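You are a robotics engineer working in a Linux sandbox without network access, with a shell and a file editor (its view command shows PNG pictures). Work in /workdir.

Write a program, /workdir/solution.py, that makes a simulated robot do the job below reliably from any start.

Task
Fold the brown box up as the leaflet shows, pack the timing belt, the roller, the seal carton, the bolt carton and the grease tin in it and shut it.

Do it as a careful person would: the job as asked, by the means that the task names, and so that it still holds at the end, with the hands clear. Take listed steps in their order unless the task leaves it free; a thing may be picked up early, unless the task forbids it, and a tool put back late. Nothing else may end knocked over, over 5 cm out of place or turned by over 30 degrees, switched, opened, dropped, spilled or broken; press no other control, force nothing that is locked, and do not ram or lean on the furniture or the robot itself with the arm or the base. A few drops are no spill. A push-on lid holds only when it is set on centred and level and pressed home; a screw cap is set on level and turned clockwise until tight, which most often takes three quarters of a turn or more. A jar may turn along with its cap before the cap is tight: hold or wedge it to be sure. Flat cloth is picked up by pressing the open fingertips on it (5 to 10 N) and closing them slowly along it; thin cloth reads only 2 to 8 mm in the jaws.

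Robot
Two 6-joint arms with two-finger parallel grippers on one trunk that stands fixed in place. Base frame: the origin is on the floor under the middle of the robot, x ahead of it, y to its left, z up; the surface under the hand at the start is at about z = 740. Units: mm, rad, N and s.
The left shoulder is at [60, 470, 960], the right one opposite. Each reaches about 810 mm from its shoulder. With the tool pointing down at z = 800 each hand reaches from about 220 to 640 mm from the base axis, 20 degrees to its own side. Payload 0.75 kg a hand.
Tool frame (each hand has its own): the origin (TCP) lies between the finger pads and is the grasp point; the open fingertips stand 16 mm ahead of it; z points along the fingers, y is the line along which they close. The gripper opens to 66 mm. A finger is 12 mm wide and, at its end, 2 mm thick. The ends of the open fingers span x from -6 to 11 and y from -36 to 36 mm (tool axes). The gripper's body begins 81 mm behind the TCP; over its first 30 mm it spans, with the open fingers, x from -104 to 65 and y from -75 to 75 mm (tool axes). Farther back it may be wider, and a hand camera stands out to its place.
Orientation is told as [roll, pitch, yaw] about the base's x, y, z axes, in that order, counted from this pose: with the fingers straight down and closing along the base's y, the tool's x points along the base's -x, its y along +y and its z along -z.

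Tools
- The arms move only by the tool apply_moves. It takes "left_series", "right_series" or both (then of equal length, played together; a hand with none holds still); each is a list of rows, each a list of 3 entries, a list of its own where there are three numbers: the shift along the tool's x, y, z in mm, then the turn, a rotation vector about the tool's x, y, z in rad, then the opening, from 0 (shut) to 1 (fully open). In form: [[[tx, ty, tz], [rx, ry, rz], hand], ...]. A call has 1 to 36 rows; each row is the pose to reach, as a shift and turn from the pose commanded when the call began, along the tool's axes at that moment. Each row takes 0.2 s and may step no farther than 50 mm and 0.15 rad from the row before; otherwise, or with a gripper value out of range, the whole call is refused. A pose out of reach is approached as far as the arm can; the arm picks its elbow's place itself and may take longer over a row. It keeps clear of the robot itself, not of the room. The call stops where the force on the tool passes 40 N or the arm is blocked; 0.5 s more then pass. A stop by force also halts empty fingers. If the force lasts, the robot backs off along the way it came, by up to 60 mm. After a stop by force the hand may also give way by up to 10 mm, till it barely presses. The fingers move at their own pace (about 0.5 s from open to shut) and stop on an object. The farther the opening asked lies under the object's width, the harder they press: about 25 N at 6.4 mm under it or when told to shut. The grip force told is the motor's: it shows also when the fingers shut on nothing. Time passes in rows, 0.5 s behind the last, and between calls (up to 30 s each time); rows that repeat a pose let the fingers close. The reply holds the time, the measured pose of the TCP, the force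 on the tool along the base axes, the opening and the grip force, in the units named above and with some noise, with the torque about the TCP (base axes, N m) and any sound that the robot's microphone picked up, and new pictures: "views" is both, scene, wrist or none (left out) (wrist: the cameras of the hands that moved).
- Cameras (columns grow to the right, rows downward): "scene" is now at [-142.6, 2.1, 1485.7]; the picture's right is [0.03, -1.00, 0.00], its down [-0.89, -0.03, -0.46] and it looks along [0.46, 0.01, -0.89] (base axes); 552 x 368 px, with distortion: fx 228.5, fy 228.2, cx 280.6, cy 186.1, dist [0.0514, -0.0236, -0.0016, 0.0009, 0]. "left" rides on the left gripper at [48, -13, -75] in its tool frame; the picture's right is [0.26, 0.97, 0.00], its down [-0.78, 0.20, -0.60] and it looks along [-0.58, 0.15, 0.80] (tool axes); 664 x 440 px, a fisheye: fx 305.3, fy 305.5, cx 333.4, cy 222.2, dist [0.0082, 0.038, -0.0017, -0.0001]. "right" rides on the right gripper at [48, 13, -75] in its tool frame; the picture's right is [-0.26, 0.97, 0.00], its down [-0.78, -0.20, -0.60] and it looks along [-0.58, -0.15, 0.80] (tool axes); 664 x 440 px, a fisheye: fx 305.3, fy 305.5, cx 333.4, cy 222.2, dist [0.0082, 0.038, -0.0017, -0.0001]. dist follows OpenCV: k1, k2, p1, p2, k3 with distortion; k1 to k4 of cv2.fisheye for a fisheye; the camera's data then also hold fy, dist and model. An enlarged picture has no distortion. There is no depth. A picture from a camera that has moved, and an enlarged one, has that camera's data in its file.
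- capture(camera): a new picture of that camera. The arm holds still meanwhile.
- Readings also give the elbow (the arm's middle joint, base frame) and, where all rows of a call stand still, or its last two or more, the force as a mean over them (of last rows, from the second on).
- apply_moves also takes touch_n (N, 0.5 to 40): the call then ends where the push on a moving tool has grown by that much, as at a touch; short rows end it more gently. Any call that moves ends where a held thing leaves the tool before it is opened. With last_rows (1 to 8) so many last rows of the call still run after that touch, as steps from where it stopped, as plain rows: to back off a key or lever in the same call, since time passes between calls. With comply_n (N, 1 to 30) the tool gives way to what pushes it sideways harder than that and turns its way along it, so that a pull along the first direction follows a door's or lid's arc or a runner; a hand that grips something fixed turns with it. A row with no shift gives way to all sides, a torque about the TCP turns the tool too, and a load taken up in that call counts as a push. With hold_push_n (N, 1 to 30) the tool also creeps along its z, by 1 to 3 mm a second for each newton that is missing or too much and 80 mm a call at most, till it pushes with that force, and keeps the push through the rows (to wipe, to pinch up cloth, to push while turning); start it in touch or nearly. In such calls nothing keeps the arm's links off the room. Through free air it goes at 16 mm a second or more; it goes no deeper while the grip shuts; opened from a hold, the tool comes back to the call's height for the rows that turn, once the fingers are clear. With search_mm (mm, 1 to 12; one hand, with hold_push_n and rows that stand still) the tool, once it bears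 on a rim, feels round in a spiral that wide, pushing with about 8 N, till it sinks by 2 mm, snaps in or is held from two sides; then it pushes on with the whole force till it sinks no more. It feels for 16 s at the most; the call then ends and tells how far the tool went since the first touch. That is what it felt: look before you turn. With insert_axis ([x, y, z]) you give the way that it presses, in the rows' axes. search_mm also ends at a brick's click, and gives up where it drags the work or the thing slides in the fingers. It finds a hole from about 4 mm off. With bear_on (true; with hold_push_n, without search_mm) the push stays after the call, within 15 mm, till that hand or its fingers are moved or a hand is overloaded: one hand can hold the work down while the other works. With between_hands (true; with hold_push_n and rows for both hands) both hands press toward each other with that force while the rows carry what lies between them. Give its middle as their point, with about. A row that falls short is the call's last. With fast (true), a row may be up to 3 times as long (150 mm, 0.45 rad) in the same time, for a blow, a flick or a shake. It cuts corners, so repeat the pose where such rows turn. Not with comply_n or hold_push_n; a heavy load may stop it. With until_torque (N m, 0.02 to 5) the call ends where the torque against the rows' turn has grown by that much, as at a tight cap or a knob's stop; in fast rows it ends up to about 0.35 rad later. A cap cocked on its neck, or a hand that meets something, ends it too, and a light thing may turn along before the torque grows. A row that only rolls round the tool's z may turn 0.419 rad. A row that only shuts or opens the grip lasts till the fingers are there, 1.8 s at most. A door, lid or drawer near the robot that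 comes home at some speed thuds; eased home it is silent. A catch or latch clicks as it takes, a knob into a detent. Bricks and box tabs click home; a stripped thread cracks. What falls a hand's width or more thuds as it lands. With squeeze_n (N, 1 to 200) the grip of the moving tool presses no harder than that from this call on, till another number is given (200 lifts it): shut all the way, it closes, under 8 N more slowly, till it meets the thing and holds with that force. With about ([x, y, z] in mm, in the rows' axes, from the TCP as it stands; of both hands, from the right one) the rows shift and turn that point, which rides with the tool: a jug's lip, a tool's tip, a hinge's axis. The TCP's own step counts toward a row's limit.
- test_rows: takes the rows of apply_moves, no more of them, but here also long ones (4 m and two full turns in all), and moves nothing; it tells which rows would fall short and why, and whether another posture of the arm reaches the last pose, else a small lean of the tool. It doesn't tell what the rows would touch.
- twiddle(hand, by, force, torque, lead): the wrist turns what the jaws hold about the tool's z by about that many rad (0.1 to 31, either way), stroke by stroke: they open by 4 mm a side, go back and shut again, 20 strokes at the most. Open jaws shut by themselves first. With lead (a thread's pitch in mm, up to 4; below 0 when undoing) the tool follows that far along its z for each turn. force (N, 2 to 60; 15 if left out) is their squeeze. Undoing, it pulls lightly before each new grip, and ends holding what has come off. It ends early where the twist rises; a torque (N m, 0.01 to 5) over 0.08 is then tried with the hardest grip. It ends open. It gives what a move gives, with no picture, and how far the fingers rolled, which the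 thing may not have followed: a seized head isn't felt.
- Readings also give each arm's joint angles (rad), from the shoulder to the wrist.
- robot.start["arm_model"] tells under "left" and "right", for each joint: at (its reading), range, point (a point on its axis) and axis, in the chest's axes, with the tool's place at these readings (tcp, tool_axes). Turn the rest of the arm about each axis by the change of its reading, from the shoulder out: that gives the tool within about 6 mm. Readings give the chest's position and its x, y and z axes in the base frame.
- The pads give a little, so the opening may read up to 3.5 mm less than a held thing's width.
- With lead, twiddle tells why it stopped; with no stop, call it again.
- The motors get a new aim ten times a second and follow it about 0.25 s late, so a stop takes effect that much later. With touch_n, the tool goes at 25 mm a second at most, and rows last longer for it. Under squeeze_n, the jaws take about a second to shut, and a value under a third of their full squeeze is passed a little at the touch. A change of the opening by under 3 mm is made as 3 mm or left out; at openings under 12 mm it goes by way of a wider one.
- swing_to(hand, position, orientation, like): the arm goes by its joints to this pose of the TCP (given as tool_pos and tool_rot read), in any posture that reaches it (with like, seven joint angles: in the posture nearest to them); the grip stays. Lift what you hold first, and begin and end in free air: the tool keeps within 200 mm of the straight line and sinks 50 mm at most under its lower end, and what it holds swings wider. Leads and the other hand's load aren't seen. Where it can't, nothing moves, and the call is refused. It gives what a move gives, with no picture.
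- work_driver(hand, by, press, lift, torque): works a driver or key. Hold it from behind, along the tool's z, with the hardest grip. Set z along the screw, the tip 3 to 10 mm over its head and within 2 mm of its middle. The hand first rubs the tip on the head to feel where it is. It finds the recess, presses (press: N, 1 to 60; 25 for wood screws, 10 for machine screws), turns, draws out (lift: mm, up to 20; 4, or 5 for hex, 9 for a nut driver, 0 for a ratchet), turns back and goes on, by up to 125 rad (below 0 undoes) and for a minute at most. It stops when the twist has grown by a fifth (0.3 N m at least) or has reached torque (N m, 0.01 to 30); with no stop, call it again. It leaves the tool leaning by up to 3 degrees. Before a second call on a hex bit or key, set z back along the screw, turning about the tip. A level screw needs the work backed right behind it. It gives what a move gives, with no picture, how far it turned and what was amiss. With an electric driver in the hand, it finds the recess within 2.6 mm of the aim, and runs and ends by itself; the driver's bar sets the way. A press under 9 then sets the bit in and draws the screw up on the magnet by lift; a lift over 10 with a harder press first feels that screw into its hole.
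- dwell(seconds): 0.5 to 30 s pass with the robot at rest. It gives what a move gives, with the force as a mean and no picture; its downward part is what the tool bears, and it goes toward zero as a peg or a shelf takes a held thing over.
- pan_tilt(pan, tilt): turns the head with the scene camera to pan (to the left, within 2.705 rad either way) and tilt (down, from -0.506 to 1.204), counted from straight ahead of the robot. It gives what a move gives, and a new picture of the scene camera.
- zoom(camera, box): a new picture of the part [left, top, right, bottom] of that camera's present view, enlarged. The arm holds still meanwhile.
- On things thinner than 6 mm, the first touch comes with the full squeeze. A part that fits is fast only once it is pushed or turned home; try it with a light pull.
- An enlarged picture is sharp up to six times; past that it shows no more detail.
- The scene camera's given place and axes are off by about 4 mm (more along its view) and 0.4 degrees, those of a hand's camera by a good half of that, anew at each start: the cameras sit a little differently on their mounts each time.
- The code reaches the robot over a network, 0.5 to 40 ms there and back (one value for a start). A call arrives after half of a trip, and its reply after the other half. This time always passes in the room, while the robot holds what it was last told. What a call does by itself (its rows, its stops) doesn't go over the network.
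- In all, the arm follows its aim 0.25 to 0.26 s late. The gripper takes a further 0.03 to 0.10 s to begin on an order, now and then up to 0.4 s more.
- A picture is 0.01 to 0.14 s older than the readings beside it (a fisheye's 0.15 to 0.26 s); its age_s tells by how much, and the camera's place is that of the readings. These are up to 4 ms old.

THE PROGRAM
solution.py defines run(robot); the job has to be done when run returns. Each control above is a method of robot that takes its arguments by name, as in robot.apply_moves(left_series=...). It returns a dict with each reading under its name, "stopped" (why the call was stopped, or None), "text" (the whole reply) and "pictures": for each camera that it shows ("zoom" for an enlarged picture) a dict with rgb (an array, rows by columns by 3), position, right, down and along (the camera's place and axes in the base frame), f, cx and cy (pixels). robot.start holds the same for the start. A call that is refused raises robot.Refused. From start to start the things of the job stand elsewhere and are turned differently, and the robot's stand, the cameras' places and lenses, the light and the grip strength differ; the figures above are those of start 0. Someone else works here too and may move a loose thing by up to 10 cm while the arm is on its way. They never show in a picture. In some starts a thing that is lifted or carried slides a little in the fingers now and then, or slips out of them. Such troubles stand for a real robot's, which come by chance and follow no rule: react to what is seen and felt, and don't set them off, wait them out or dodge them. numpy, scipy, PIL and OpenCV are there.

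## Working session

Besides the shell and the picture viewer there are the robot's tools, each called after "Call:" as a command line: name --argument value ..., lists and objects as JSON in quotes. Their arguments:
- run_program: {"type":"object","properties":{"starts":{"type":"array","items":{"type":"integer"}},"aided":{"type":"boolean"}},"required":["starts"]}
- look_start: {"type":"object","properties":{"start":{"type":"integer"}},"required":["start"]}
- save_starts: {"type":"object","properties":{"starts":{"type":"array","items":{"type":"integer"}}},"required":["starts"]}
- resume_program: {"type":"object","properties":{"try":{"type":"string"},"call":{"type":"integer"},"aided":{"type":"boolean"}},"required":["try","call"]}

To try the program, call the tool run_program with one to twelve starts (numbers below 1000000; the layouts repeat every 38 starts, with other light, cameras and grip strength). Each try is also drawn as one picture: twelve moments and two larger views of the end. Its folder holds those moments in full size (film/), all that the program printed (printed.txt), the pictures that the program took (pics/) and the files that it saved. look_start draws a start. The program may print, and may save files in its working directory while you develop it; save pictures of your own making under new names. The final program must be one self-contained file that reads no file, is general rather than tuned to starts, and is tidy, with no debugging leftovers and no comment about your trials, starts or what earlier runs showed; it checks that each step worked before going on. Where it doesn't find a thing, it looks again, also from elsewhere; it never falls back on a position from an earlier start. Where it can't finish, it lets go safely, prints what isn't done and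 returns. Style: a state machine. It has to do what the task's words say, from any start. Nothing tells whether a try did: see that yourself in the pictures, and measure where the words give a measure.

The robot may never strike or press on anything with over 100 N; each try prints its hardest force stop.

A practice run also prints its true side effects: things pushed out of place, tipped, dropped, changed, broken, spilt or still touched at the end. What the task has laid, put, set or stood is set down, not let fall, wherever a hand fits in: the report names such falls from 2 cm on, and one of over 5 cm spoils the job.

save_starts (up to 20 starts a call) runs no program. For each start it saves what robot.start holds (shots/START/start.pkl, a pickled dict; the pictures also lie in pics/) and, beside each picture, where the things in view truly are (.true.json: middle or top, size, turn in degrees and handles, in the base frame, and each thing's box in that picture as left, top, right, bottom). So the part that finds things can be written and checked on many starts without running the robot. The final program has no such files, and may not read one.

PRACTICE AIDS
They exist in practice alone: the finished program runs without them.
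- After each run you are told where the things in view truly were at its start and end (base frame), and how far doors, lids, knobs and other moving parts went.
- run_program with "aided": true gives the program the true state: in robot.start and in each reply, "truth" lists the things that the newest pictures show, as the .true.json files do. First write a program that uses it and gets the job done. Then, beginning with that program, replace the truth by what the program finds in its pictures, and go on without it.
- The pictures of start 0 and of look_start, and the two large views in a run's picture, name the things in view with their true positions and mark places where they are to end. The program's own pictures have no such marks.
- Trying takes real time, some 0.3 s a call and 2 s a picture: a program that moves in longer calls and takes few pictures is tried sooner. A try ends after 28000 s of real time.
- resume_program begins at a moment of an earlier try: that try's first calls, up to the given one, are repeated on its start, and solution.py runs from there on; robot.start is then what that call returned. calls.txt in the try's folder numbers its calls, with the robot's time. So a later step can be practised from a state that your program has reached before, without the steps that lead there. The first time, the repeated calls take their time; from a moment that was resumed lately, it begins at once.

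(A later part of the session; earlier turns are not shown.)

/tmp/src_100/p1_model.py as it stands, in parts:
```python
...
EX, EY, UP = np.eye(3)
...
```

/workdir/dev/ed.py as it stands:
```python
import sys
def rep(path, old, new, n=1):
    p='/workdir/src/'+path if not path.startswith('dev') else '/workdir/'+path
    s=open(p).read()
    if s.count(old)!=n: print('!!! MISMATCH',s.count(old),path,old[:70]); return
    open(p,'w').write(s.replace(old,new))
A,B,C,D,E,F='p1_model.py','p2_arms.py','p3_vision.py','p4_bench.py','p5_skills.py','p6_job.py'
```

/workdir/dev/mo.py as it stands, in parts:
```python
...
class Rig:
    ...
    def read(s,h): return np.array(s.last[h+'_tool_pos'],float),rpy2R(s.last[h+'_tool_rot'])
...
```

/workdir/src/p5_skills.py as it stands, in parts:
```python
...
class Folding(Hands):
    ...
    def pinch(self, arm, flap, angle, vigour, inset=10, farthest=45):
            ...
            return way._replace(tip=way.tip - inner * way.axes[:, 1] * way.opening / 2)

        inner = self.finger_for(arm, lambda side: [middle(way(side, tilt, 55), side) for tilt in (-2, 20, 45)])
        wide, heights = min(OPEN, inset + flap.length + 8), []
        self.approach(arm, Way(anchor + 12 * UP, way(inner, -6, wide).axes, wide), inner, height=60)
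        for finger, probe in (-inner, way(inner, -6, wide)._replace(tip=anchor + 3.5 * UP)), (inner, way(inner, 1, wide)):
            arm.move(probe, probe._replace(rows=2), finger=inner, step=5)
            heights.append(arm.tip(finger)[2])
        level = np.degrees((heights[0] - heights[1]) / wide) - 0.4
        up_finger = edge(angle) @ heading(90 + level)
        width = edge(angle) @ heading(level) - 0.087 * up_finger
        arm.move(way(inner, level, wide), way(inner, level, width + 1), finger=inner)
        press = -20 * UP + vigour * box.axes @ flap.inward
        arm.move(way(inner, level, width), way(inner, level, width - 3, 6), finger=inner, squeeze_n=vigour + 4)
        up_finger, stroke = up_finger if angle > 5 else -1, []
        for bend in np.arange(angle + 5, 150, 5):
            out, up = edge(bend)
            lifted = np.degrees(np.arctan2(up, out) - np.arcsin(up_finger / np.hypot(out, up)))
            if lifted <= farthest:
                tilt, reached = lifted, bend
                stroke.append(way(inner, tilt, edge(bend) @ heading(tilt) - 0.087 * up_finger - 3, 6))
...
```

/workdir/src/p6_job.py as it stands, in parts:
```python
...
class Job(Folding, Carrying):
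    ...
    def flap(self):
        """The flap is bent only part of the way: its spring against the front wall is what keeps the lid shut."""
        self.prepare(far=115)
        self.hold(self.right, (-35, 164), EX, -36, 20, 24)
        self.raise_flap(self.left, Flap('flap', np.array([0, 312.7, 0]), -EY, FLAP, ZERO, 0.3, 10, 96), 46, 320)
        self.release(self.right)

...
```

```bash
cd /workdir && cat src/p6_job.py; cat dev/x6.py
```

```text
# ------------------------------------------------------------------------------------------- the job

LOCKED = (*FRONT, 'far side', 'near side', 'far front ear', 'near front ear')
TRIES = 7


class Job(Folding, Carrying):
    """The state machine. A state that works leads to the next; one that fails leads by 'recover' back to itself."""

    def __init__(self, robot):
        body = Body(robot)
        super().__init__(body, Bench(body))
        self.states = {
            'survey the table': self.survey,
            'calibrate the arms': self.calibrate,
            **{f'raise the {end} side': partial(self.side, end) for end in ('far', 'near')},
            **{f'fold the {end} {row} ear in': partial(self.ear, end, row)
               for end in ('near', 'far') for row in ('back', 'front')},
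            'bend the inner wall': self.inner_wall,
            'lock the front wall': self.front,
            **{f'raise the {end} wing': partial(self.wing, end) for end in ('far', 'near')},
            'raise the flap': self.flap,
            'slide the box between the hands': partial(self.bring, (370, -15, 0), (350, -35, -0.07), (390, 5, 0.07)),
            **{f'pack the {name}': partial(self.pack, name) for name in KINDS},
            'raise the lid': self.raise_lid,
            'shut the box': self.shut,
        }
        self.todo, self.failures = list(self.states), Counter()

    def run(self):
        state = self.todo[0]
        while state != 'end':
            state = self.recover() if state == 'recover' else self.attempt(state)
        print('Not done: ' + ', '.join(self.todo) + '.' if self.todo else 'The box is folded, packed and shut.')

    def attempt(self, state):
        try:
            self.states[state]()
        except (Trouble, self.body.robot.Refused) as trouble:
            print(f'Failed to {state}: {trouble}.')
            self.failures[state] += 1
            return 'recover'
        self.todo.remove(state)
        return self.todo[0] if self.todo else 'end'

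    def recover(self):
        """Take the hands out of the work; then try again, or give up."""
        for _ in range(3):
            try:
                for arm in sorted(self.body.arms, key=lambda arm: -arm.tip()[2]):
                    if arm.tip()[2] < TABLE + 240:
                        self.withdraw(arm)
                self.park()
                break
            except (Trouble, self.body.robot.Refused) as trouble:
                print(f'Failed to clear the hands: {trouble}.')
        return self.todo[0] if self.failures[self.todo[0]] < TRIES else 'end'

    # ---- getting ready

    def survey(self):
        self.park()
        self.bench.survey()

    def calibrate(self):
        """Photograph the flat blank from many poses of each hand; this tells the joints' and cameras' errors."""
        bench, random = self.bench, np.random.default_rng(sum(self.failures.values()))
        views = [bench.look()]
        for arm, span in (self.right, (-170, 30)), (self.left, (30, 280)):
            ways, solids = [], bench.solids(box=True)
            for x, y, z, turn, way_of_lean, lean in random.uniform((-130, span[0], 60, -50, -25, 0),
                                                                   (110, span[1], 150, 140, 115, 40), (300, 6)):
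                axes = tool_axes(np.r_[heading(90 + arm.sign * turn), 0], -lean * np.r_[heading(arm.sign * way_of_lean), 0])
                way = Way(bench.box.at(x, y, z), axes, OPEN)
                if len(ways) < 10 and arm.ease([way], solids, room=40) > 0.8:
                    ways.append(way)
            for way in sorted(ways, key=lambda way: arm.solve(way)[5]):
                arm.travel(way, solids, margin=25)
                views.append(bench.wrist(arm))
            self.park(arm)
        before = bench.box
        bench.look()
        if np.linalg.norm(bench.box.origin - before.origin) > 3:
            raise Trouble('the blank has been moved')
        bench.box, bench.errors = fit_cameras(views, bench.box)
        for arm in self.body.arms:
            arm.set_offsets(bench.errors[arm.name][6:])
        bench.survey()
        for name in KINDS.keys() - bench.items.keys():
            self.locate(name)

    def bring(self, goal, low, high, areas=()):
        """Drag the box to `goal` unless it stands between `low` and `high`; clear its way and these areas of items."""
        bench = self.bench
        for _ in range(12):
            self.park()
            bench.spot(bench.look())
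            place = bench.box.place
            there = np.all((place >= low) & (place <= high))
            boxes = [bench.box.changed(share * (goal - place) * (not there)) for share in np.linspace(0.2, 1, 5)]
            in_way = [item for item in bench.items.values() if intrudes(item, boxes[-1], areas)
                      or not there and any(intrudes(item, box, BLANK) for box in boxes)]
            if in_way:
                self.put_aside(self.locate(in_way[0].name), boxes)
            elif there:
                return
            else:
                self.drag(boxes[-1])
        raise Trouble('the box does not come to its place')

    def prepare(self, near=0, far=142, turn=0, farthest=406):
        """Make room for folding work that reaches this far from the box's middle toward and away from the robot."""
        low, high = max(PLATFORM_EDGE + near, 345), min(self.bench.leaflet[0] - far, farthest)
        low = min(low, high - 8)
        spare = min(7, (high - low) / 2)
        self.bring((np.clip(402, low + spare, high - spare), -60, turn), (low, -72, turn - 0.04), (high, -50, turn + 0.04),
                   ELBOW_ROOM)

    def release(self, holder):
        self.park(holder.other)
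        self.lift_off(holder)

    # ---- folding

    @staticmethod
    def side_flap(end):
        return Flap(f'{end} side', np.array([SIDES[end] * HALF_X, -50, 0]), -SIDES[end] * EX, WALL, -10 * EY, 0.35, 12, 154)

    def side(self, end):
        if end == 'far':
            self.prepare(far=163, farthest=392)
        elif self.bench.leaflet[0] > 548:
            self.prepare(near=211)
        else:
            self.prepare(near=207, far=128, turn=0.09)
        self.hold(self.left, (-28 if end == 'far' else 0, 55), EX, 40, OPEN, 26)
        self.raise_flap(self.right, self.side_flap(end), 84, -80, (f'{end} front ear', f'{end} back ear'))
        self.release(self.left)

    def ear(self, end, row):
        name, arm, y = f'{end} {row} ear', *((self.right, -1) if row == 'front' else (self.left, 1))
        self.prepare(**{end: 158 if end == 'far' else 193})
        if row == 'front':
            self.hold(self.left, (0, 55), EX, 40, OPEN, 26)
        else:
            self.hold(self.right, (0, -20), -EX, -25, 30, 26)
        for top in (146, 149, 152, None):
            angle = self.peer(arm, 115 * y, name)[name]
            if angle > 72:
                return self.release(arm.other)
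            if top:
                self.bench.expect(**{name: self.turn_ear(arm, SIDES[end], y, angle, top + 3 * y)})
        raise Trouble(f'the {name} does not stay in')

    def inner_wall(self):
        self.prepare()
        flap = Flap('inner wall', np.array([-15, -143, 0]), EY, 49.3, ZERO, 0, 0, 0)
        for vigour in (5, 5, 7, 9, 9):
            angles = self.peer(self.right, -160, 'wall top')
            bend = angles['wall top'] + angles['inner wall']
            if bend > 12:
                return
            bend = self.pinch(self.right, flap, bend * (bend > 4), vigour, inset=9, farthest=40)
            self.bench.expect(wall_top=bend / 2, inner_wall=0)
        raise Trouble('the inner wall does not stay up')

    def front_stands(self):
        angles = self.peer(self.right, -120, *FRONT, height=110)
        stands = angles['front wall'] > 80 and sum(map(angles.get, FRONT)) > 200
        if stands:
            self.bench.expect(**dict.fromkeys(LOCKED, 90))
        return stands

    def front(self):
        bench, right, x = self.bench, self.right, 45
        self.park()
        bench.look(*FRONT)
        self.prepare(far=170)
        self.hold(self.left, (0, 45), EX, 40, 8, 26)
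        if self.front_stands():
            self.approach(right, Way(bench.box.at(x, -80, 22), bench.box.tool(EY), 40))
        else:
            for end in SIDES:
                angle = self.peer(right, -80, f'{end} side')[f'{end} side']
                if angle < 88:
                    self.sweep(right, self.side_flap(end), angle, 96)
            angles = self.peer(right, -150, *FRONT, height=110)
            self.body.clicks = 0
            (self.shove_front if sum(map(angles.get, FRONT)) > 130 else self.roll_front)(right, x)
            bench.expect(**dict.fromkeys(LOCKED, 90))
        self.lock_front(right, x, self.left)
        self.park(self.left)
        if not (self.front_stands() and self.body.clicks):
            raise Trouble('the tabs did not click into their slots')
        bench.bent -= set(LOCKED)

    def wing(self, end):
        self.prepare(*((0, 150) if end == 'far' else (208, 115)))
        self.hold(self.right, (-45 if end == 'far' else 0, 164), EX, -36, 20, 24)
        flap = Flap(f'{end} wing', np.array([SIDES[end] * WING_X, 272, 0]), -SIDES[end] * EX, 40, 4 * EY, 0.28, 10, 155)
        self.raise_flap(self.left, flap, 86, 290)
        self.release(self.right)

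    def flap(self):
        """The flap is bent only part of the way: its spring against the front wall is what keeps the lid shut."""
        self.prepare(far=115)
        self.hold(self.right, (-35, 164), EX, -36, 20, 24)
        self.raise_flap(self.left, Flap('flap', np.array([0, 312.7, 0]), -EY, FLAP, ZERO, 0.3, 10, 96), 46, 320)
        self.release(self.right)

    # ---- packing and shutting

    def pack(self, name):
        bench = self.bench
        for attempt in range(6):
            self.park()
            bench.look()
            item = self.locate(name)
            goal = self.slot(item)
            if bench.in_box(item) and np.linalg.norm(item.foot[:2] - goal.foot[:2]) < 9 and bench.wall_gap(item) > 5:
                return
            rating, *how = self.plan(item, self.either_way(goal))
            if bench.in_box(item) and (rating < 0.1 or attempt > 3):
                return
            if rating > 0.1:
                self.carry(item, *how)
            else:
                self.put_aside(item, [self.bench.box])
        raise Trouble(f'the {name} does not get into the box')

    def opening(self):
        """Measure how far the lid has come round, from 0 (flat on the table) to 180 degrees (shut)."""
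        self.bench.look('back wall', 'lid')
        return self.bench.box.angles['back wall'] + self.bench.box.angles['lid']

    def raise_lid(self):
        self.park()
        self.opening()
        self.steady(self.right)
        for _ in range(3):
            if self.opening() > 16:
                break
            self.peer(self.left, 115)
            for side in SIDES.values():
                self.turn_ear(self.left, side, 1, 72, 104)
            self.peer(self.left, 280, 'near wing')
            self.lift_lid(self.left)
            self.bench.expect(back_wall=12, lid=12)
            self.park(self.left)
        else:
            raise Trouble('the lid does not stay up')
        self.swing_lid(self.left, LID_UP)
        self.withdraw(self.right)
        self.left.move(self.peg(70, 8, 140, 48), self.peg(40, 0, 150, 48), self.peg(28, 0, 190, 48), step=15)
        self.bench.expect(back_wall=48, lid=6)
        self.park()
        self.opening()
        if self.bench.box.angles['back wall'] < 20:
            raise Trouble('the back wall did not come up')

    def shut(self):
        bench = self.bench
        self.park()
        self.opening()
        self.swing_lid(self.left, LID_OVER)
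        bench.look('lid')
        self.tuck_flap(self.right, self.left)
        self.park()
        self.right.wait(5)
        bench.look('lid', 'flap')
        if bench.box.angles['back wall'] + bench.box.angles['lid'] < 175 or bench.box.angles['flap'] < 56:
            raise Trouble('the lid does not stay shut')


def run(robot):
    Job(robot).run()
_move = Arm.move
def move(s, *ways, **k):
    inp = _sys._getframe(1).f_code.co_name == 'pinch'
    parts = [ways[i:i+1] for i in range(0, min(6, len(ways)))] + [ways[6:]] if inp and len(ways) > 5 else [ways]
    for part in parts:
        if not part: continue
        _move(s, *part, **k)
        if inp:
            f = k.get('finger', 1); b = _JOB[0].bench.box; ax = s.forward(s.joints())[1]
            s.body.robot.note(s.body.robot.r.zoom(camera='scene', box=[150, 150, 250, 230])); _N[0] += 1
            print('   ', _N[0], 'inner', b.local(s.tip(f)), 'outer', b.local(s.tip(-f)), 'tilt %.1f/%.1f' % (np.degrees(np.arcsin(-f*ax[2,1])), np.degrees(np.arcsin(-f*part[-1].axes[2,1]))), 'F', s.force, 'w %.1f g %.0f' % (s.width, s.squeeze), _angs(['near wing', 'lid']))
Arm.move = move
def EXP(job):
    job.prepare(208, 115)
    job.hold(job.right, (0, 164), EX, -36, 20, 24)
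    flap = Flap('near wing', np.array([-WING_X, 272, 0]), EX, 40, 4 * EY, 0.28, 10, 155)
    for k in range(2):
        angle = job.peer(job.left, 290, flap.name)[flap.name]
        job.pinch(job.left, flap, 0, 10)
    job.peer(job.left, 290, flap.name)
```

```bash
cd /workdir && sed -n 258,378p src/p5_skills.py
```

```text
                arm.move(*(way(a, lean) for a in np.linspace(angle, goal, int((goal - angle) / 9) + 2)[1:]), finger=finger)
                angle, along, error = goal, directions(goal)[0], way(goal, lean).tip - bias - arm.tip(finger)
                bias += 0.8 * error - 0.5 * along * (error @ along)
        arm.wait(2)
        rest, bent = spring_back(top), top
        for goal in (top - 25, rest - 13):
            bias *= 0.3
            arm.move(*(way(a, lean) for a in np.linspace(angle, goal, 5)[1:]), finger=finger)
            angle = goal
        arm.move(Way(way(angle, lean).tip - 65 * beside.axes[:, 2], beside.axes, OPEN), finger=finger)
        return rest

    def roll_front(self, arm, x):
        """Lift the inner wall's edge and roll the front wall up and over the ears."""
        box, bias = self.bench.box, np.zeros(3)
        start = np.array([box.angles[name] for name in FRONT])

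        def way(angles, lean, opening, depth, force, forward):
            turns = np.cumsum(np.maximum(angles, start))
            end = (-HALF_Y, 1.5) + (heading(turns).T * (-1, 1)).T @ (WALL, WALL_TOP, INNER_WALL)
            normal = heading(turns[2])[::-1]
            back = heading(max(turns[2], 113 - lean) if turns[2] < 100 else turns[2]) * (-1, 1)
            y, z = end - 1.5 * normal - depth * back - (np.interp(turns[2], (150, 200), (2, 0)), 0)
            return Way(box.at(x, y, max(z, 3)) + bias, box.tool(EY, -lean * EY), opening,
                       box.axes @ np.r_[0, force * normal + (forward, 0)])

        stages = [stage for stage in FRONT_ROLL if sum(stage[0]) > start.sum() - 15]
        first = way(start, *stages[0][1:3], 9, 0, 0)
        behind = np.r_[0, -heading(start.sum())[::-1]] if start.sum() > 60 else -EY
        self.approach(arm, Way(first.tip + 12 * box.axes @ behind, first.axes, first.opening), 1, height=60)
        arm.move(first, finger=1, step=8)
        for *stage, trim in stages:
            arm.move(way(*stage), finger=1, step=8, turn=0.06)
            error = way(*stage).tip - arm.tip(1)
            bias += trim * (error - bias) if trim >= 0 else (2 - error[2]) * UP

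    def shove_front(self, arm, x):
        """Stand a front wall that has sprung back upright again: one finger pushes it, the other bears on the inner wall."""
        box = self.bench.box
        behind = Way(box.at(x, -140, 26), box.tool(EY, -30 * EY), OPEN)
        self.approach(arm, behind, -1)
        upright = behind._replace(tip=box.at(x, -96, 38), push=4 * box.axes[:, 1])
        arm.move(upright, upright._replace(axes=box.tool(EY), opening=42), finger=-1, step=6, turn=0.06)

    def lock_front(self, arm, x, thumb):
        """Squeeze both walls together and stroke them down, while the other hand presses on their top."""
        box = self.bench.box

        def way(y, z, opening, pull=0, press=0, rows=None):
            return Way(box.at(x, y, z), box.tool(EY), opening, -box.axes @ (0, pull, press), rows)

        arm.move(way(-85, 20, 28), way(-85, 8, 28))
        for pull in (0, 8, 16, 24):
            if arm.width > 11:
                arm.move(way(-84.5, 13 if pull else 8, 0, pull, rows=4))
                arm.wait(1)
        if not 7 < arm.width < 12:
            raise Trouble('the inner wall did not come down')
        arm.move(way(-88, 12, 0, rows=2), way(-88, 12, 16, rows=4), way(-88, 22, 16, rows=4))
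        arm.move(way(-88, 22, 0, rows=1), way(-88, 22, 0, rows=5), squeeze_n=15)
        self.lift_off(thumb)
        top = thumb.descend(Way(box.at(-65, -87, 50), box.tool(EX, 43 * EY - 8 * EX), 0), (27, 17, 10))
        thumb.move(top._replace(push=-4 * UP, rows=3))
        for force, z in (16, 17), (23, 12), (29, 7):
            self.body.play({thumb: thumb.line([top._replace(push=-force * box.axes @ (0, 0.25, 1), rows=5)]),
                            arm: arm.line([way(-88, z, 0, press=12, rows=5)])})
        thumb.move(top._replace(rows=3), top._replace(tip=top.tip + box.axes @ (0, 30, 30)))
        arm.move(way(-88, 7, 0, press=5), way(-88, 7, 16, rows=4))
        self.lift_off(arm, opening=30)

    def steady(self, arm):
        """Take hold of a side wall and press the box down on the table."""
        box = self.bench.box

        def ways(option):
            side, closing = option
            return [Way(box.at(side * HALF_X, -35, 32), box.tool(closing * EX, -35 * EY), 22)]

        way = ways(self.easiest(arm, product((1, -1), (1, -1)), ways, liking=lambda option: 0.1 * option[0]))[0]
        self.approach(arm, way._replace(tip=way.tip + 40 * UP))
        way = arm.descend(way, (30, 20, 8))
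        arm.move(way, way._replace(opening=0, rows=7), way._replace(opening=0, push=-10 * UP), squeeze_n=15)
        if not 1 < arm.width < 5:
            raise Trouble('the side wall is not in the fingers')

    def lift_lid(self, arm):
        """Take the lid by its near wing and bend it up, so that a finger fits under it."""
        box = self.bench.box

        def way(bend, opening=0):
            return Way(box.at(-WING_X, *lid_point(0.56 * bend, 0.44 * bend, 125, 20.5)), box.tool(-EX, -0.25 * bend * EY),
                       opening, UP * (bend > 0))

        self.approach(arm, way(0, 26))
        arm.move(way(0)._replace(rows=7), squeeze_n=12)
        arm.move(*map(way, np.arange(7.5, 76, 7.5)))
        arm.wait(1)
        arm.move(*(way(bend)._replace(push=ZERO) for bend in (65, 55, 45, 35)))
        self.lift_off(arm, 200, 26)

    def peg(self, back, lid, along, lean, force=0):
        """The shut fingertips behind the lid, this far along it; their flank bears on its edge while it is low."""
        box, flank = self.bench.box, 102 - lean
        point = lid_point(back, lid, along, -6)
        if flank > back + lid:
            point = lid_point(back, lid, LID, -6) - (LID - along) * heading(flank)
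        return Way(box.at(0, *point), box.tool(-EX, lean * EY), 0, box.axes @ np.r_[0, force * heading(back + lid + 90)])

    def swing_lid(self, arm, stages):
        """Push the lid up and over from behind, through those of these stages that lie ahead of it."""
        box = self.bench.box
        back, lid = box.angles['back wall'], box.angles['lid']
        ahead = [stage for stage in stages if sum(stage[:2]) > back + lid + 5] or stages[-1:]
        first = self.peg(back, lid, *ahead[0][2:4])
        behind = box.axes @ np.r_[0, heading(max(0, back + lid - 90))]
        arm.travel(Way(first.tip + 50 * behind, first.axes, 0), self.bench.solids(box=True))
        arm.move(first, *(self.peg(*stage) for stage in ahead), step=15)
        arm.wait(4)
        self.bench.expect(back_wall=90, lid=stages[-1][1])

    def tuck_flap(self, arm, backstop):
```

```bash
cd /workdir && cat src/p2_arms.py
```

```text
# ------------------------------------------------------------------------------------------- the arms

UPPER_ARM, ELBOW_BEND, FOREARM, WRIST = np.hypot(59.55, 300), np.arctan2(59.55, 300), 300.0, 200.0
JOINT_LOW = np.array([-3.03, -1.79, 0.25, -3.0, 0.03, -3.0])
JOINT_HIGH = np.array([3.03, 1.2, 3.08, 3.0, 2.15, 3.0])
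COMPLIANCE = np.array([15, 3.3, 3.8, 11, 4.5, 80]) * 1e-3     # rad per N m
LAG_UP = np.array([2, 6, 6, 2, 1, 3]) * 1e-3                  # how far a joint stays behind its aim, rising
LAG_DOWN = np.array([-2, -19, -6, -2, -6, -2]) * 1e-3         # and falling
FINGERS_DOWN = np.diag([-1.0, 1.0, -1.0])
OPEN = 66.0
PLATFORM_EDGE, PLATFORM_TOP = 185.0, 813.0
OWN_BODY = [block((-400, -700, 600), (PLATFORM_EDGE, 700, PLATFORM_TOP)),
            block((0, 410, 800), (120, 530, 1000)), block((0, -530, 800), (120, -410, 1000))]

HAND_SPHERES = np.array([(-2, y, -83, 21) for y in (-57, -29, 0, 29, 57)]
                        + [(x, 0, -113, 28) for x in (-10, -40, -68, -92)]
                        + [(50, 0, -80, 24), (0, 0, -150, 38), (0, 0, -195, 42)], float)
FINGER_SPHERES = np.array([(-14, 14, -48, 15), (10, 14, -48, 15), (0, 9, -24, 14), (2, 6, -5, 9), (3, 2, 10, 6)], float)

# A pose on a straight way: a fingertip's place, the tool's axes, the opening, the force to exert, the rows to take.
Way = namedtuple('Way', 'tip axes opening push rows', defaults=(ZERO, None))
# One row: the true joint angles wanted, the lag and push allowed for, the opening, the joint angles to ask for.
Row = namedtuple('Row', 'joints lag push opening order')


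def fingertip(opening, finger=0):
    """The tip of the finger on the tool's +y or -y side (1, -1), or the point between both (0)."""
    return np.array([3.4, finger * opening / 2, 16.0])


class Arm:
    """One soft arm, steered by its true pose: the joints' zero errors, friction and give are allowed for."""

    def __init__(self, body, name):
        self.body, self.name = body, name
        self.sign = 1.0 if name == 'right' else -1.0
        self.shoulder = np.array([60.0, -self.sign * 470, 960.0])
        self.offsets = np.zeros(6)
        self.load = np.zeros((0, 4))
        self.sent = self.reading()
        self.row = Row(self.joints(), (LAG_UP + LAG_DOWN) / 2, ZERO, self.width, None)

    # ---- kinematics

    def forward(self, q):
        """The tool's place and axes, the elbow and the wrist."""
        swing = yaw(self.sign * q[0])
        elbow = self.shoulder + swing @ pitch(q[1] + ELBOW_BEND)[:, 2] * UPPER_ARM
        forearm = swing @ pitch(q[1] + q[2])
        wrist = elbow + forearm[:, 2] * FOREARM
        axes = forearm @ yaw(self.sign * q[3]) @ pitch(q[4]) @ yaw(self.sign * q[5])
        return wrist + axes[:, 2] * WRIST, axes, elbow, wrist

    def inverse(self, place, axes):
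        wrist = place - axes[:, 2] * WRIST - self.shoulder
        cosine = np.clip((wrist @ wrist - UPPER_ARM ** 2 - FOREARM ** 2) / (2 * UPPER_ARM * FOREARM), -1, 1)
        bend, swing = np.arccos(cosine), np.arctan2(wrist[1], wrist[0])
        lift = (np.arctan2(np.hypot(*wrist[:2]), wrist[2])
                - np.arctan2(FOREARM * np.sin(bend), UPPER_ARM + FOREARM * cosine))
        m = (yaw(swing) @ pitch(lift + bend)).T @ axes
        return np.array([self.sign * swing, lift - ELBOW_BEND, bend + ELBOW_BEND,
                         self.sign * np.arctan2(m[1, 2], m[0, 2]), np.arccos(np.clip(m[2, 2], -1, 1)),
                         self.sign * np.arctan2(m[2, 1], -m[2, 0])])

    def solve(self, way, finger=0):
        q = self.inverse(way.tip - way.axes @ fingertip(way.opening, finger), way.axes)
        return q if np.all((q > JOINT_LOW) & (q < JOINT_HIGH)) else None

    def jacobian(self, q):
        place, axes, elbow, wrist = self.forward(q)
        swing = yaw(self.sign * q[0])
        forearm = swing @ pitch(q[1] + q[2])
        joint_axes = np.array([self.sign * UP, swing[:, 1], swing[:, 1], self.sign * forearm[:, 2],
                               (forearm @ yaw(self.sign * q[3]))[:, 1], self.sign * axes[:, 2]])
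        levers = place - np.array([self.shoulder, self.shoulder, elbow, wrist, wrist, wrist])
        return np.c_[np.cross(joint_axes, levers) / 1000, joint_axes].T

    def spheres(self, q=None, opening=None):
        """Spheres (x, y, z, radius) that cover the hand, what it carries and the arm."""
        place, axes, elbow, wrist = self.forward(self.row.joints if q is None else q)
        finger = FINGER_SPHERES + (0, (self.row.opening if opening is None else opening) / 2, 0, 0)
        hand = np.vstack([finger, finger * (1, -1, 1, 1), HAND_SPHERES, self.load])
        hand[:, :3] = hand[:, :3] @ axes.T + place
        links = np.vstack([np.linspace(wrist, elbow, 7)[1:], np.linspace(elbow, self.shoulder, 7)[1:4]])
        return np.vstack([hand, np.c_[links, np.full(len(links), 38)]])

    # ---- readings

    @property
    def other(self):
        return self.body.left if self is self.body.right else self.body.right

    @property
    def width(self):
        return min(OPEN, self.body.last[f'{self.name}_grip_width'])

    @property
    def squeeze(self):
        return self.body.last[f'{self.name}_grasp_force']

    @property
    def force(self):
        return np.array(self.body.last.get(f'{self.name}_mean force', self.body.last[f'{self.name}_ft_force']))

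    @property
    def axes(self):
        return self.forward(self.row.joints)[1]

    def reading(self):
        about_x, about_y, about_z = self.body.last[f'{self.name}_tool_rot']
        return (np.array(self.body.last[f'{self.name}_tool_pos'], float),
                yaw(about_z) @ pitch(about_y) @ roll(about_x) @ FINGERS_DOWN)

    def joints(self):
        q = np.delete(self.body.last[f'{self.name}_joint angles'], 2)
        (place, axes), (rough_place, rough_axes) = self.reading(), self.forward(q)[:2]
        j = self.jacobian(q)
        error = np.r_[(place - rough_place) / 1000, rotation_vector(axes @ rough_axes.T)]
        return q + np.linalg.solve(j.T @ j + 1e-4 * np.eye(6), j.T @ error) + self.offsets

    def tip(self, finger=0):
        place, axes = self.forward(self.joints())[:2]
        return place + axes @ fingertip(self.width, finger)

    def set_offsets(self, offsets):
        self.row = self.row._replace(joints=self.row.joints + offsets - self.offsets)
        self.offsets = offsets

    # ---- planning

    def line(self, ways, finger=0, step=25, turn=0.1):
        """Rows that take a fingertip straight from pose to pose."""
        q, lag, push, opening, _ = self.row
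        place, axes = self.forward(q)[:2]
        tip, rows = place + axes @ fingertip(opening, finger), []
        for way in ways:
            spin = rotation_vector(axes.T @ way.axes)
            count = way.rows or int(np.ceil(max(
                1, np.linalg.norm(way.tip - tip) / step, np.linalg.norm(spin) / turn,
                np.linalg.norm(way.push - push) / 6, abs(finger * (way.opening - opening)) / 6)))
            for u in np.arange(1, count + 1) / count:
                now = Way(tip + u * (way.tip - tip), axes @ rotation(u * spin),
                          opening + u * (way.opening - opening), push + u * (way.push - push))
                goal = self.solve(now, finger)
                if goal is None or np.abs(goal - q).max() > 1.5:
                    raise Trouble(f'a pose is out of the {self.name} hand\'s reach')
                lag, q = np.clip(lag + 4 * (goal - q), LAG_DOWN, LAG_UP), goal
                lever = now.axes @ fingertip(now.opening, finger) / 1000
                torque = self.jacobian(q).T @ np.r_[now.push, np.cross(lever, now.push)]
                rows.append(Row(q, lag, now.push, now.opening, q - self.offsets + lag + COMPLIANCE * torque))
            tip, axes, opening, push = way[:4]
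        return rows

    def clearance(self, q, opening, solids):
        spheres = self.spheres(q, opening)
        return min(solids.distance(spheres), sphere_gap(spheres, self.other.spheres()))

    def ease(self, ways, solids, finger=0, room=20):
        """How far a run of poses keeps from the joints' limits and from obstacles: 1 is ample, 0 is not at all."""
        limits, free, before = 1.0, 1.0, None
        for way in ways:
            q = self.solve(way, finger)
            if q is None or (before is not None and np.abs(q - before).max() > 2):
                return -9.0
            limits = min(limits, min(*(q - JOINT_LOW), *(JOINT_HIGH - q), q[2] - JOINT_LOW[2] - 0.15) / 0.3)
            free, before = min(free, self.clearance(q, way.opening, solids) / room), q
        return 0.9 * min(limits, free) + 0.1 * max(limits, free)

    def between(self, a, b, fine=1):
        stride = np.linalg.norm(self.forward(a)[0] - self.forward(b)[0])
        return np.linspace(a, b, 1 + int(np.ceil(fine * max(1, np.abs(b - a).sum() / 0.2, stride / 35))))[1:]

    def route(self, goal, opening, solids, margin):
        """Joint angles to pass on a free way to `goal`, found by growing a tree from each end."""
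        start, random = self.row.joints, np.random.default_rng(0)
        ends = [(q, self.clearance(q, opening, solids)) for q in (start, goal)]

        def free(a, b):
            return all(self.clearance(q, opening, solids)
                       > min(margin, *(room - 2 + 20 * np.abs(q - end)[:3].sum() for end, room in ends))
                       for q in random.permutation(self.between(a, b, 2)))

        if free(start, goal):
            return [goal]
        trees = [[start]], [[goal]]
        for n in range(500):
            spread = min(1.0, 0.15 + n / 120)
            q = start + np.clip(random.uniform(-0.3, 1.3), 0, 1) * (goal - start)
            q = q + spread * random.normal((-0.1, -0.3, 0, 0, 0, 0), (0.25, 0.2, 0.25, 0.3, 0.3, 0.4))
            q = np.clip(q, JOINT_LOW + 0.12, JOINT_HIGH - 0.05)
            if self.clearance(q, opening, solids) < margin / 2:
                continue
            joined = []
            for tree in trees:
                nearest = min(tree, key=lambda path: np.abs(path[-1] - q) @ (3, 3, 3, 1, 1, 0.5))
                branch = next((path for path in (tree[0], nearest) if free(path[-1], q)), None)
                if branch:
                    tree.append(branch + [q])
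                    joined.append(tree[-1])
            if len(joined) == 2:
                return joined[0][1:] + joined[1][-2::-1]
        raise Trouble(f'no free way for the {self.name} hand')

    # ---- moving

    def move(self, *ways, finger=0, step=25, turn=0.1, **options):
        if not self.body.play({self: self.line(ways, finger, step, turn)}, **options):
            self.body.play({self: self.line(ways[-1:], finger, step, turn)}, **options)

    def shift(self, by, opening=None, push=ZERO, rows=None, **options):
        """Move from where the hand truly is, keeping its orientation."""
        opening = self.row.opening if opening is None else opening
        self.move(Way(self.tip() + by, self.axes, opening, push, rows), **options)

    def travel(self, way, solids, finger=0, margin=15):
        """Go to a pose through free air."""
        goal = self.solve(way, finger)
        if goal is None:
            raise Trouble(f'a pose is out of the {self.name} hand\'s reach')
        q, rows = self.row.joints, []
        for corner in self.route(goal, max(way.opening, self.width), solids, margin):
            lag = np.clip(self.row.lag + 4 * (corner - q), LAG_DOWN, LAG_UP)
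            rows += [Row(p, lag, ZERO, way.opening, p - self.offsets + lag) for p in [*self.between(q, corner), corner]]
            q = corner
        self.body.play({self: rows})

    def wait(self, seconds, **options):
        self.body.play({self: [self.row._replace(order=None)] * max(1, round(seconds / 0.2))}, **options)

    def settle(self, tip, finger=0):
        """Trim the push until the fingertip, in free air, is at `tip`; returns the push that this takes."""
        for _ in range(4):
            error = tip - self.tip(finger)
            if np.linalg.norm(error) < 1:
                break
            j = self.jacobian(self.row.joints)[:3]
            push = self.row.push + np.linalg.solve(1000 * (j * COMPLIANCE) @ j.T + 0.5 * np.eye(3), error)
            self.move(Way(tip, self.axes, self.row.opening, push, 1), finger=finger)
        return self.row.push

    def descend(self, way, levels, finger=0):
        """Go down toward a pose by stages, taking up the arm's error on the way; returns the pose to ask for."""
        bias = np.zeros(3)
        for stage, level in enumerate(levels):
            self.move(way._replace(tip=way.tip + level * UP + bias), finger=finger, step=10)
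            error = way.tip + level * UP - self.tip(finger)
            if stage and error[2] < -9:
                raise Trouble(f'the {self.name} hand came down on something')
            bias += 0.8 * error
        return way._replace(tip=way.tip + bias)

    def bear(self, way, force, finger=0):
        """Come down on something and push until the motors report this force; returns the push that this takes."""
        push = way.push - 0.6 * force * UP
        self.move(way._replace(push=push), way._replace(push=push, rows=3), finger=finger, step=5)
        push = push - np.clip(force - self.force[2], 0, 0.6 * force) * UP
        self.move(way._replace(push=push), finger=finger)
        return push


class Body:
    """Both arms and the link to the robot."""

    def __init__(self, robot):
        self.robot, self.last, self.clicks = robot, robot.start, 0
        self.left, self.right = self.arms = Arm(self, 'left'), Arm(self, 'right')

    def play(self, plans, **options):
        """Run rows on one arm or both. False: card slid out of the fingers. Any other stop raises Trouble."""
        series = {arm: self.fill(arm, rows) for arm, rows in plans.items()}
        length = max(map(len, series.values()))
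        for first in range(0, length, 36):
            part = {arm: (steps + steps[-1:] * length)[first:min(first + 36, length)] for arm, steps in series.items()}
            for arm, steps in part.items():
                start, axes = arm.sent
                options[f'{arm.name}_series'] = [
                    [(axes.T @ (place - start)).tolist(), rotation_vector(axes.T @ turned).tolist(),
                     float(np.clip(row.opening / OPEN, 0, 1))] for (place, turned), row in steps]
            self.last = self.robot.apply_moves(**options)
            for arm, steps in part.items():
                arm.sent, arm.row = steps[-1]
            self.clicks += sum(line.count('click') for line in self.last['text'].split('\n') if 'heard' in line)
            if self.last['stopped'] or 'out of reach' in self.last['text']:
                return self.halted(series)
        return True

    @staticmethod
    def fill(arm, rows):
        """The tool poses to ask for, with more of them wherever a row would be too long."""
        (place, axes), steps = arm.sent, []
        for row in rows:
            goal, goal_axes = (place, axes) if row.order is None else arm.forward(row.order)[:2]
            spin = rotation_vector(axes.T @ goal_axes)
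            count = 1 + int(max(np.linalg.norm(goal - place) / 48, np.linalg.norm(spin) / 0.145))
            steps += [((place + u * (goal - place), axes @ rotation(u * spin)), row)
                      for u in np.arange(1, count + 1) / count]
            place, axes = goal, goal_axes
        return steps

    def halted(self, moving):
        """After a stop the robot counts from where the hands are, so a hand that was pressing is told again."""
        stopped, slipped = self.last['stopped'], 'held thing' in self.last['text']
        pressing = {arm: [arm.row._replace(order=arm.inverse(*arm.sent))] * 2 for arm in self.arms if arm not in moving}
        for arm in self.arms if stopped else moving:
            arm.sent = arm.reading()
            if arm in moving or not slipped:
                arm.row = arm.row._replace(joints=arm.joints(), push=ZERO)
        if not slipped:
            raise Trouble(f'a move was stopped: {stopped or "out of reach"}')
        if pressing and not self.play(pressing):
            self.play(pressing)
        if any(len(arm.load) for arm in moving):
            raise Trouble('a part slipped out of the fingers')
        return False
```

```bash
cd /workdir && python3 - <<'EOF'
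exec(open('/workdir/dev/ed.py').read())
rep(E, "level = np.degrees((heights[0] - heights[1]) / wide) - 0.4", "level = np.degrees((heights[0] - heights[1]) / wide) - 1.3")
rep(E, "press = -20 * UP + vigour * box.axes @ flap.inward", "press = (-13 if angle > 5 else -20) * UP + vigour * box.axes @ flap.inward")
EOF
sh dev/build.sh "exec(open('/workdir/dev/x6.py').read())" && cat dev/build.sh dev/dbg.py | head -150
```

```text
cd /workdir; for f in src/p*.py; do python3 -c "import sys; print(open(sys.argv[1]).read().rstrip()+'\n\n')" $f; done | python3 -c "import sys; print(sys.stdin.read().rstrip())" > solution.py
if [ "$1" != final ]; then cat dev/dbg.py >> solution.py; [ -n "$1" ] && echo "$1" >> solution.py; fi
python3 -c "import runpy; runpy.run_path('solution.py')"


# ======== debug add-on
import pickle as _pk, glob as _gl, time as _tm, sys as _sys
np.set_printoptions(precision=1, suppress=True, linewidth=200)
_SEEN = {}; _N = [0]; _LOOKS = []; _JOB = []
STOP_AT = None
def _tn(n):
    n = n.replace('near', 'left').replace('far', 'right').replace('wing', 'lid wing')
    return 'brown box ' + ('lid flap' if n == 'flap' else n)
def _short(n): return ''.join(w[0] for w in n.split()) if n not in ('flap','far wing') else {'flap':'flap','far wing':'fwg'}[n]
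class _R:
    def __init__(s, r): s.r = r; s.start = r.start; s.Refused = r.Refused; s.now = {}; s.clock = r.start['clock']; s.note(r.start)
    def note(s, rep):
        s.now = {t['name']: t for t in rep.get('truth', [])}; _SEEN.update(s.now); s.clock = rep.get('clock', s.clock)
    def __getattr__(s, k):
        def call(**kw):
            rep = getattr(s.r, k)(**kw); _N[0] += 1; s.note(rep)
            if k == 'apply_moves' and globals().get('FILM') and _N[0] >= FILM: s.note(s.r.zoom(camera='scene', box=[130, 90, 400, 290])); _N[0] += 1
            if k == 'apply_moves':
                for l in rep['text'].split('\n'):
                    if l.startswith(('stopped', 'heard')) or 'out of reach' in l: print(f'   NOTE[{_N[0]}]', l.replace('; the commanded pose is now the measured one','').replace(' (the readings are from after the stop)','')[:200], _where())
            return rep
        return call
def _where():
    f = _sys._getframe(); out = []
    while f:
        if f.f_code.co_name not in ('_where','call','play','_play','move','run','attempt','_attempt','<module>','_run_code','_run_module_as_main','_w'): out.append(f'{f.f_code.co_name}:{f.f_lineno}')
        f = f.f_back
    return ' '.join(out[:3])
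def _true_box(now):
    if 'brown box' not in now: return None
    c = now['brown box']; A = [(0, 0)]; P = [c['centre'][:2]]
    for n, p in (('left side', (-101.5, 0)), ('right side', (101.5, 0)), ('front wall', (0, -91.6)), ('back wall', (0, 91.6))):
        if 'brown box ' + n in now: A.append(p); P.append(now['brown box ' + n]['pivot'][:2])
    A = np.array(A, float); P = np.array(P, float); a = A - A.mean(0); p = P - P.mean(0); y0 = np.radians(c['yaw'])
    y = np.arctan2((a[:, 0] * p[:, 1] - a[:, 1] * p[:, 0]).sum() + 3000 * np.sin(y0), (a * p).sum() + 3000 * np.cos(y0))
    return np.r_[P.mean(0) - yaw(y)[:2, :2] @ A.mean(0), y]
def _angs(names=None):
    now = _JOB[0].body.robot.now
    return ' '.join(f"{_short(n)}={now[_tn(n)]['now']:.0f}" for n in (names or PANELS) if _tn(n) in now and 'now' in now[_tn(n)] and (names or abs(now[_tn(n)]['now']) > 1.5))
_fit = fit_box; _LAST = {}
def fit_box(views, box, loose=(), bent=()):
    out = _fit(views, box, loose, bent); _LAST.update(views=views, box=box, loose=tuple(loose), bent=tuple(bent), q=out[1]); return out
_look = Bench.look; _vinit = View.__init__
def _vi(s, picture, *a):
    _vinit(s, picture, *a); s.rgb = picture['rgb']; s.gain = None
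View.__init__ = _vi
def look(s, *loose, arm=None):
    before = s.box
    try: return _look(s, *loose, arm=arm)
    finally:
        r = s.body.robot; tb = _true_box(_SEEN); b = s.box; k = len(_LOOKS); _LOOKS.append(0)
        tr = {n: _SEEN[_tn(n)]['now'] for n in PANELS if 'now' in _SEEN.get(_tn(n), {})}
        show = [n for n in PANELS if n in loose or abs(b.angles[n] - tr.get(n, b.angles[n])) > 6]
        print(f'  look{k}[{_N[0]}] {arm.name[0] if arm else "s"} q={_LAST["q"]:.2f} at', b.place * (1, 1, 57.3), 'err', None if tb is None else (b.place - tb) * (1, 1, 57.3),
              *[f'{_short(n)}={b.angles[n]:.0f}/{tr.get(n, np.nan):.0f}' for n in show])
        V = [dict(name=v.name, rgb=cv2.imencode('.png', v.rgb)[1], place=v.place, axes=v.axes, focal=v.focal, centre=v.centre, lens=v.lens, free=cv2.imencode('.png', np.uint8(v.free))[1]) for v in _LAST['views']]
        _pk.dump(dict(views=V, place=before.place, angles=before.angles, loose=loose, bent=_LAST['bent'], true=(tb, tr), got=(b.place, b.angles)), open(f'look{k:03d}.pkl', 'wb'))
Bench.look = look
_spot = Bench.spot
def spot(s, view, names=KINDS, *a):
    found = _spot(s, view, names, *a)
    if len(names) == 1:
        n = list(names)[0]; t = _SEEN.get(n)
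        print(f'  spot {view.name[0]} {n}', *((s.items[n].foot, None if t is None else np.r_[s.items[n].foot[:2] - t['centre'][:2], (np.degrees(s.items[n].turn) - t['yaw'] + 45) % 90 - 45]) if found else ('MISSING', t and (t['centre'], t.get('tilt')))))
    return found
Bench.spot = spot
def _wrap(cls, name, show):
    f = getattr(cls, name)
    def _w(s, *a, **k):
        out = f(s, *a, **k); print(f'  {name}[{_N[0]}]', show(s, out, *a, **k)); return out
    setattr(cls, name, _w)
_wrap(Carrying, 'plan', lambda s, o, item, goals: (item.name, round(o[0], 2), o[1] and o[1].name, o[2] and tuple(o[2]), o[3] and o[3].foot))
for _n in ('steady', 'swing_lid', 'tuck_flap', 'lift_lid', 'roll_front', 'shove_front', 'lock_front'): _wrap(Folding, _n, lambda s, o, arm, *a, **k: f'w={arm.width:.1f} ' + _angs())
_wrap(Hands, 'drag', lambda s, o, goal: goal.place)
_wrap(Carrying, 'tug', lambda s, o, item, b: item.foot)
_wrap(Bench, 'map_table', lambda s, o: (s.leaflet, [(b.centre + b.half * (1, 1, 1))[1].round() for b in s.furniture[-3:-2]], [(b.centre - b.half)[1].round() for b in s.furniture[-2:-1]], {k[:4]: v.foot[:2].round().tolist() for k, v in s.items.items()}, {k: np.r_[e[:3], np.degrees(e[6:])] for k, e in s.errors.items() if e.any()}))
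_play0 = Body.play
def _play(s, plans, **o):
    want = {a: rows[-1] for a, rows in plans.items()}
    try: return _play0(s, plans, **o)
    finally:
        out = [f'{_N[0]} {_where()}']
        for a in s.arms:
            row = want.get(a, a.row); P, A = a.forward(row.joints)[:2]; w = P + A @ fingertip(0)
            if a in want or row.push.any(): out.append(f"| {a.name[0]}{'*' if a in want else ' '} at {(w - (0, 0, TABLE)).round()} err {(a.tip() - w).round(1)} push {row.push.round()} F {np.array(s.last[a.name + '_ft_force']).round()} w {a.width:.1f}/{row.opening:.0f} g {a.squeeze:.0f}")
        with open('moves.txt', 'a') as f: f.write(' '.join(out) + ' # ' + _angs() + '\n')
Body.play = _play
def _state(job):
    b = job.bench; plain = lambda v: {k: x for k, x in v.__dict__.items() if k not in ('view', 'body', 'kind')}
    return dict(arms=[dict(offsets=a.offsets, sent=a.sent, row=tuple(a.row)) for a in job.body.arms], todo=list(job.todo), errors=b.errors, bent=set(b.bent), leaflet=b.leaflet,
                box=b.box and (b.box.place, b.box.angles), furniture=[tuple(x) for x in b.furniture], items=[(i.name, i.foot, i.turn) for i in b.items.values()],
                overview=b.overview and {k: v for k, v in plain(b.overview).items() if k not in ('colours', 'rgb')}, plan=b.floor_plan and plain(b.floor_plan), last={k: v for k, v in job.body.last.items() if k != 'pictures'}, n=_N[0], seen=dict(_SEEN))
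def _restore(job, d):
    b = job.bench
    for a, x in zip(job.body.arms, d['arms']): a.offsets, a.sent, a.row = x['offsets'], x['sent'], Row(*x['row'])
    job.todo = [s for s in job.states if list(job.states).index(s) >= list(job.states).index(globals().get('FROM') or d['todo'][0])]
    b.errors, b.bent, b.leaflet = d['errors'], d['bent'], d['leaflet']; b.box = Box(*d['box'][0], d['box'][1]); b.furniture = [Solid(*x) for x in d['furniture']]
    b.items = {i[0]: Item(*i) for i in d['items']}; b.overview = View.__new__(View); b.overview.__dict__.update(d['overview']); b.floor_plan = Patch.__new__(Patch); b.floor_plan.__dict__.update(d['plan'])
    job.body.last = d['last']; _N[0] = d['n']; _SEEN.update(d['seen'])
_attempt0 = Job.attempt
def _attempt(s, state):
    s.right.wait(0.2); L = s.body.last
    print(f'== {state} @call {_N[0]} t={L["clock"]:.0f}')
    _pk.dump(_state(s), open(f"st_{L['clock']:.1f}_{L['right_tool_pos'][0]:.0f}.pkl", 'wb'))
    if state == STOP_AT or sum(s.failures.values()) >= MAX_FAIL: return 'end'
    return _attempt0(s, state)
Job.attempt = _attempt
MAX_FAIL = 4
def run(robot):
    r = _R(robot); job = Job(r); _JOB.append(job)
    if r.clock > 1:
        fs = sorted(_gl.glob('/workdir/runs/*/st_*.pkl'), key=lambda f: (-abs(float(f.split('st_')[1].split('_')[0]) - r.clock), f)); _restore(job, _pk.load(open(fs[-1], 'rb'))); print('restored', fs[-1], r.clock)
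    if globals().get('RESYNC'):
        for a in job.body.arms:
            P = np.array([280., -a.sign * 500, 1036]); job.body.last = r.swing_to(hand=a.name, position=P.tolist(), orientation=[0, 0, 0]); a.sent = P, FINGERS_DOWN
            a.row = a.row._replace(joints=a.joints(), push=ZERO)
    try: (globals().get('EXP') or Job.run)(job)
    finally: print('final', _angs()); print(' ' * 2500)
```

Call:
resume_program --try "104_start14" --call 528 --aided true

```text
start 14: the program ran to its end; ended at 1067 s after 83 calls; force stops 0; side effects: kit box lid is still touched; picture: runs/112_start14/film.png
truly, at the start (base frame, mm): brown box middle [396.0, -116.0, 741.0], turned -1.0 degrees; timing belt middle [501.0, -496.0, 753.0], turned 5.0 degrees; brown box inside top [396.0, -114.0, 743.0], turned -1.0 degrees; roller middle [660.0, -323.0, 753.0], turned -17.0 degrees; seal carton middle [349.0, 329.0, 751.0], turned 73.0 degrees; bolt carton middle [726.0, 268.0, 752.0], turned 86.0 degrees; grease tin middle [540.0, 298.0, 752.0], turned -76.0 degrees; brown box wall top middle [392.0, -259.0, 741.0], turned to -0.0 degrees (shut 90.0, open 0.0); brown box front wall middle [393.0, -231.0, 741.0], turned to -0.0 degrees (shut 90.0, open 0.0); brown box inner wall middle [391.0, -286.0, 741.0], turned to 0.0 degrees (shut 90.0, open 0.0); brown box right front ear middle [518.0, -236.0, 741.0], turned to -0.0 degrees (shut 90.0, open 0.0); brown box left lid wing middle [286.0, 117.0, 741.0], turned to 0.0 degrees (shut 90.0, open 0.0); brown box right side middle [521.0, -119.0, 741.0], turned to 0.0 degrees (shut 90.0, open 0.0); brown box left front ear middle [267.0, -230.0, 741.0], turned to -0.0 degrees (shut 90.0, open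 0.0); brown box lid middle [401.0, 110.0, 741.0], turned to 0.0 degrees (shut 90.0, open 0.0); brown box left back ear middle [273.0, 3.0, 741.0], turned to 0.0 degrees (shut 90.0, open 0.0)
truly, at the end (base frame, mm): brown box middle [407.0, -53.0, 742.0], turned 1.0 degrees; brown box inside top [407.0, -51.0, 743.0], turned 1.0 degrees; roller middle [660.0, -323.0, 753.0], turned -17.0 degrees; seal carton middle [376.0, 395.0, 751.0], turned 0.0 degrees; bolt carton middle [726.0, 268.0, 752.0], turned 86.0 degrees; grease tin middle [478.0, 395.0, 752.0], turned -76.0 degrees; brown box back wall middle [405.0, 63.0, 741.0], turned to -0.1 degrees (shut 90.0, open 0.0); brown box lid middle [403.0, 173.0, 741.0], turned to 0.1 degrees (shut 90.0, open 0.0); brown box left back ear middle [331.0, 34.0, 765.0], turned to 88.9 degrees (shut 90.0, open 0.0); brown box right back ear middle [480.0, 38.0, 765.0], turned to 87.9 degrees (shut 90.0, open 0.0); brown box lid flap middle [401.0, 279.0, 742.0], turned to 0.2 degrees (shut 90.0, open 0.0); brown box right lid wing middle [501.0, 179.0, 760.0], turned to 86.8 degrees (shut 90.0, open 0.0); brown box left lid wing middle [287.0, 174.0, 742.0], turned to 1.1 degrees (shut 90.0, open 0.0); brown box left side middle [306.0, -55.0, 766.0], turned to 90.4 degrees (shut 90.0, open 0.0); brown box right side middle [509.0, -51.0, 766.0], turned to 90.4 degrees (shut 90.0, open 0.0); brown box inner wall middle [409.0, -137.0, 766.0], turned to 87.5 degrees (shut 90.0, open 0.0)
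truly, parts that move: brown box wall top turns from 90 (shut) to 0 (open) degrees: -0 at the start, -0 to 91.8 on the way, 91.7 at the end; brown box front wall turns from 90 (shut) to 0 (open) degrees: -0 at the start, -0 to 89.4 on the way, 89.4 at the end; brown box inner wall turns from 90 (shut) to 0 (open) degrees: 0 at the start, 0 to 87.5 on the way, 87.5 at the end; brown box right front ear turns from 90 (shut) to 0 (open) degrees: -0 at the start, -0 to -0 on the way, -0 at the end; brown box left lid wing turns from 90 (shut) to 0 (open) degrees: 0 at the start, 0 to 12.4 on the way, 1.1 at the end; brown box right side turns from 90 (shut) to 0 (open) degrees: 0 at the start, 0 to 90.5 on the way, 90.4 at the end; brown box left front ear turns from 90 (shut) to 0 (open) degrees: -0 at the start, -0 to -0 on the way, -0 at the end; brown box lid turns from 90 (shut) to 0 (open) degrees: 0 at the start, 0 to 0.2 on the way, 0.1 at the end
```

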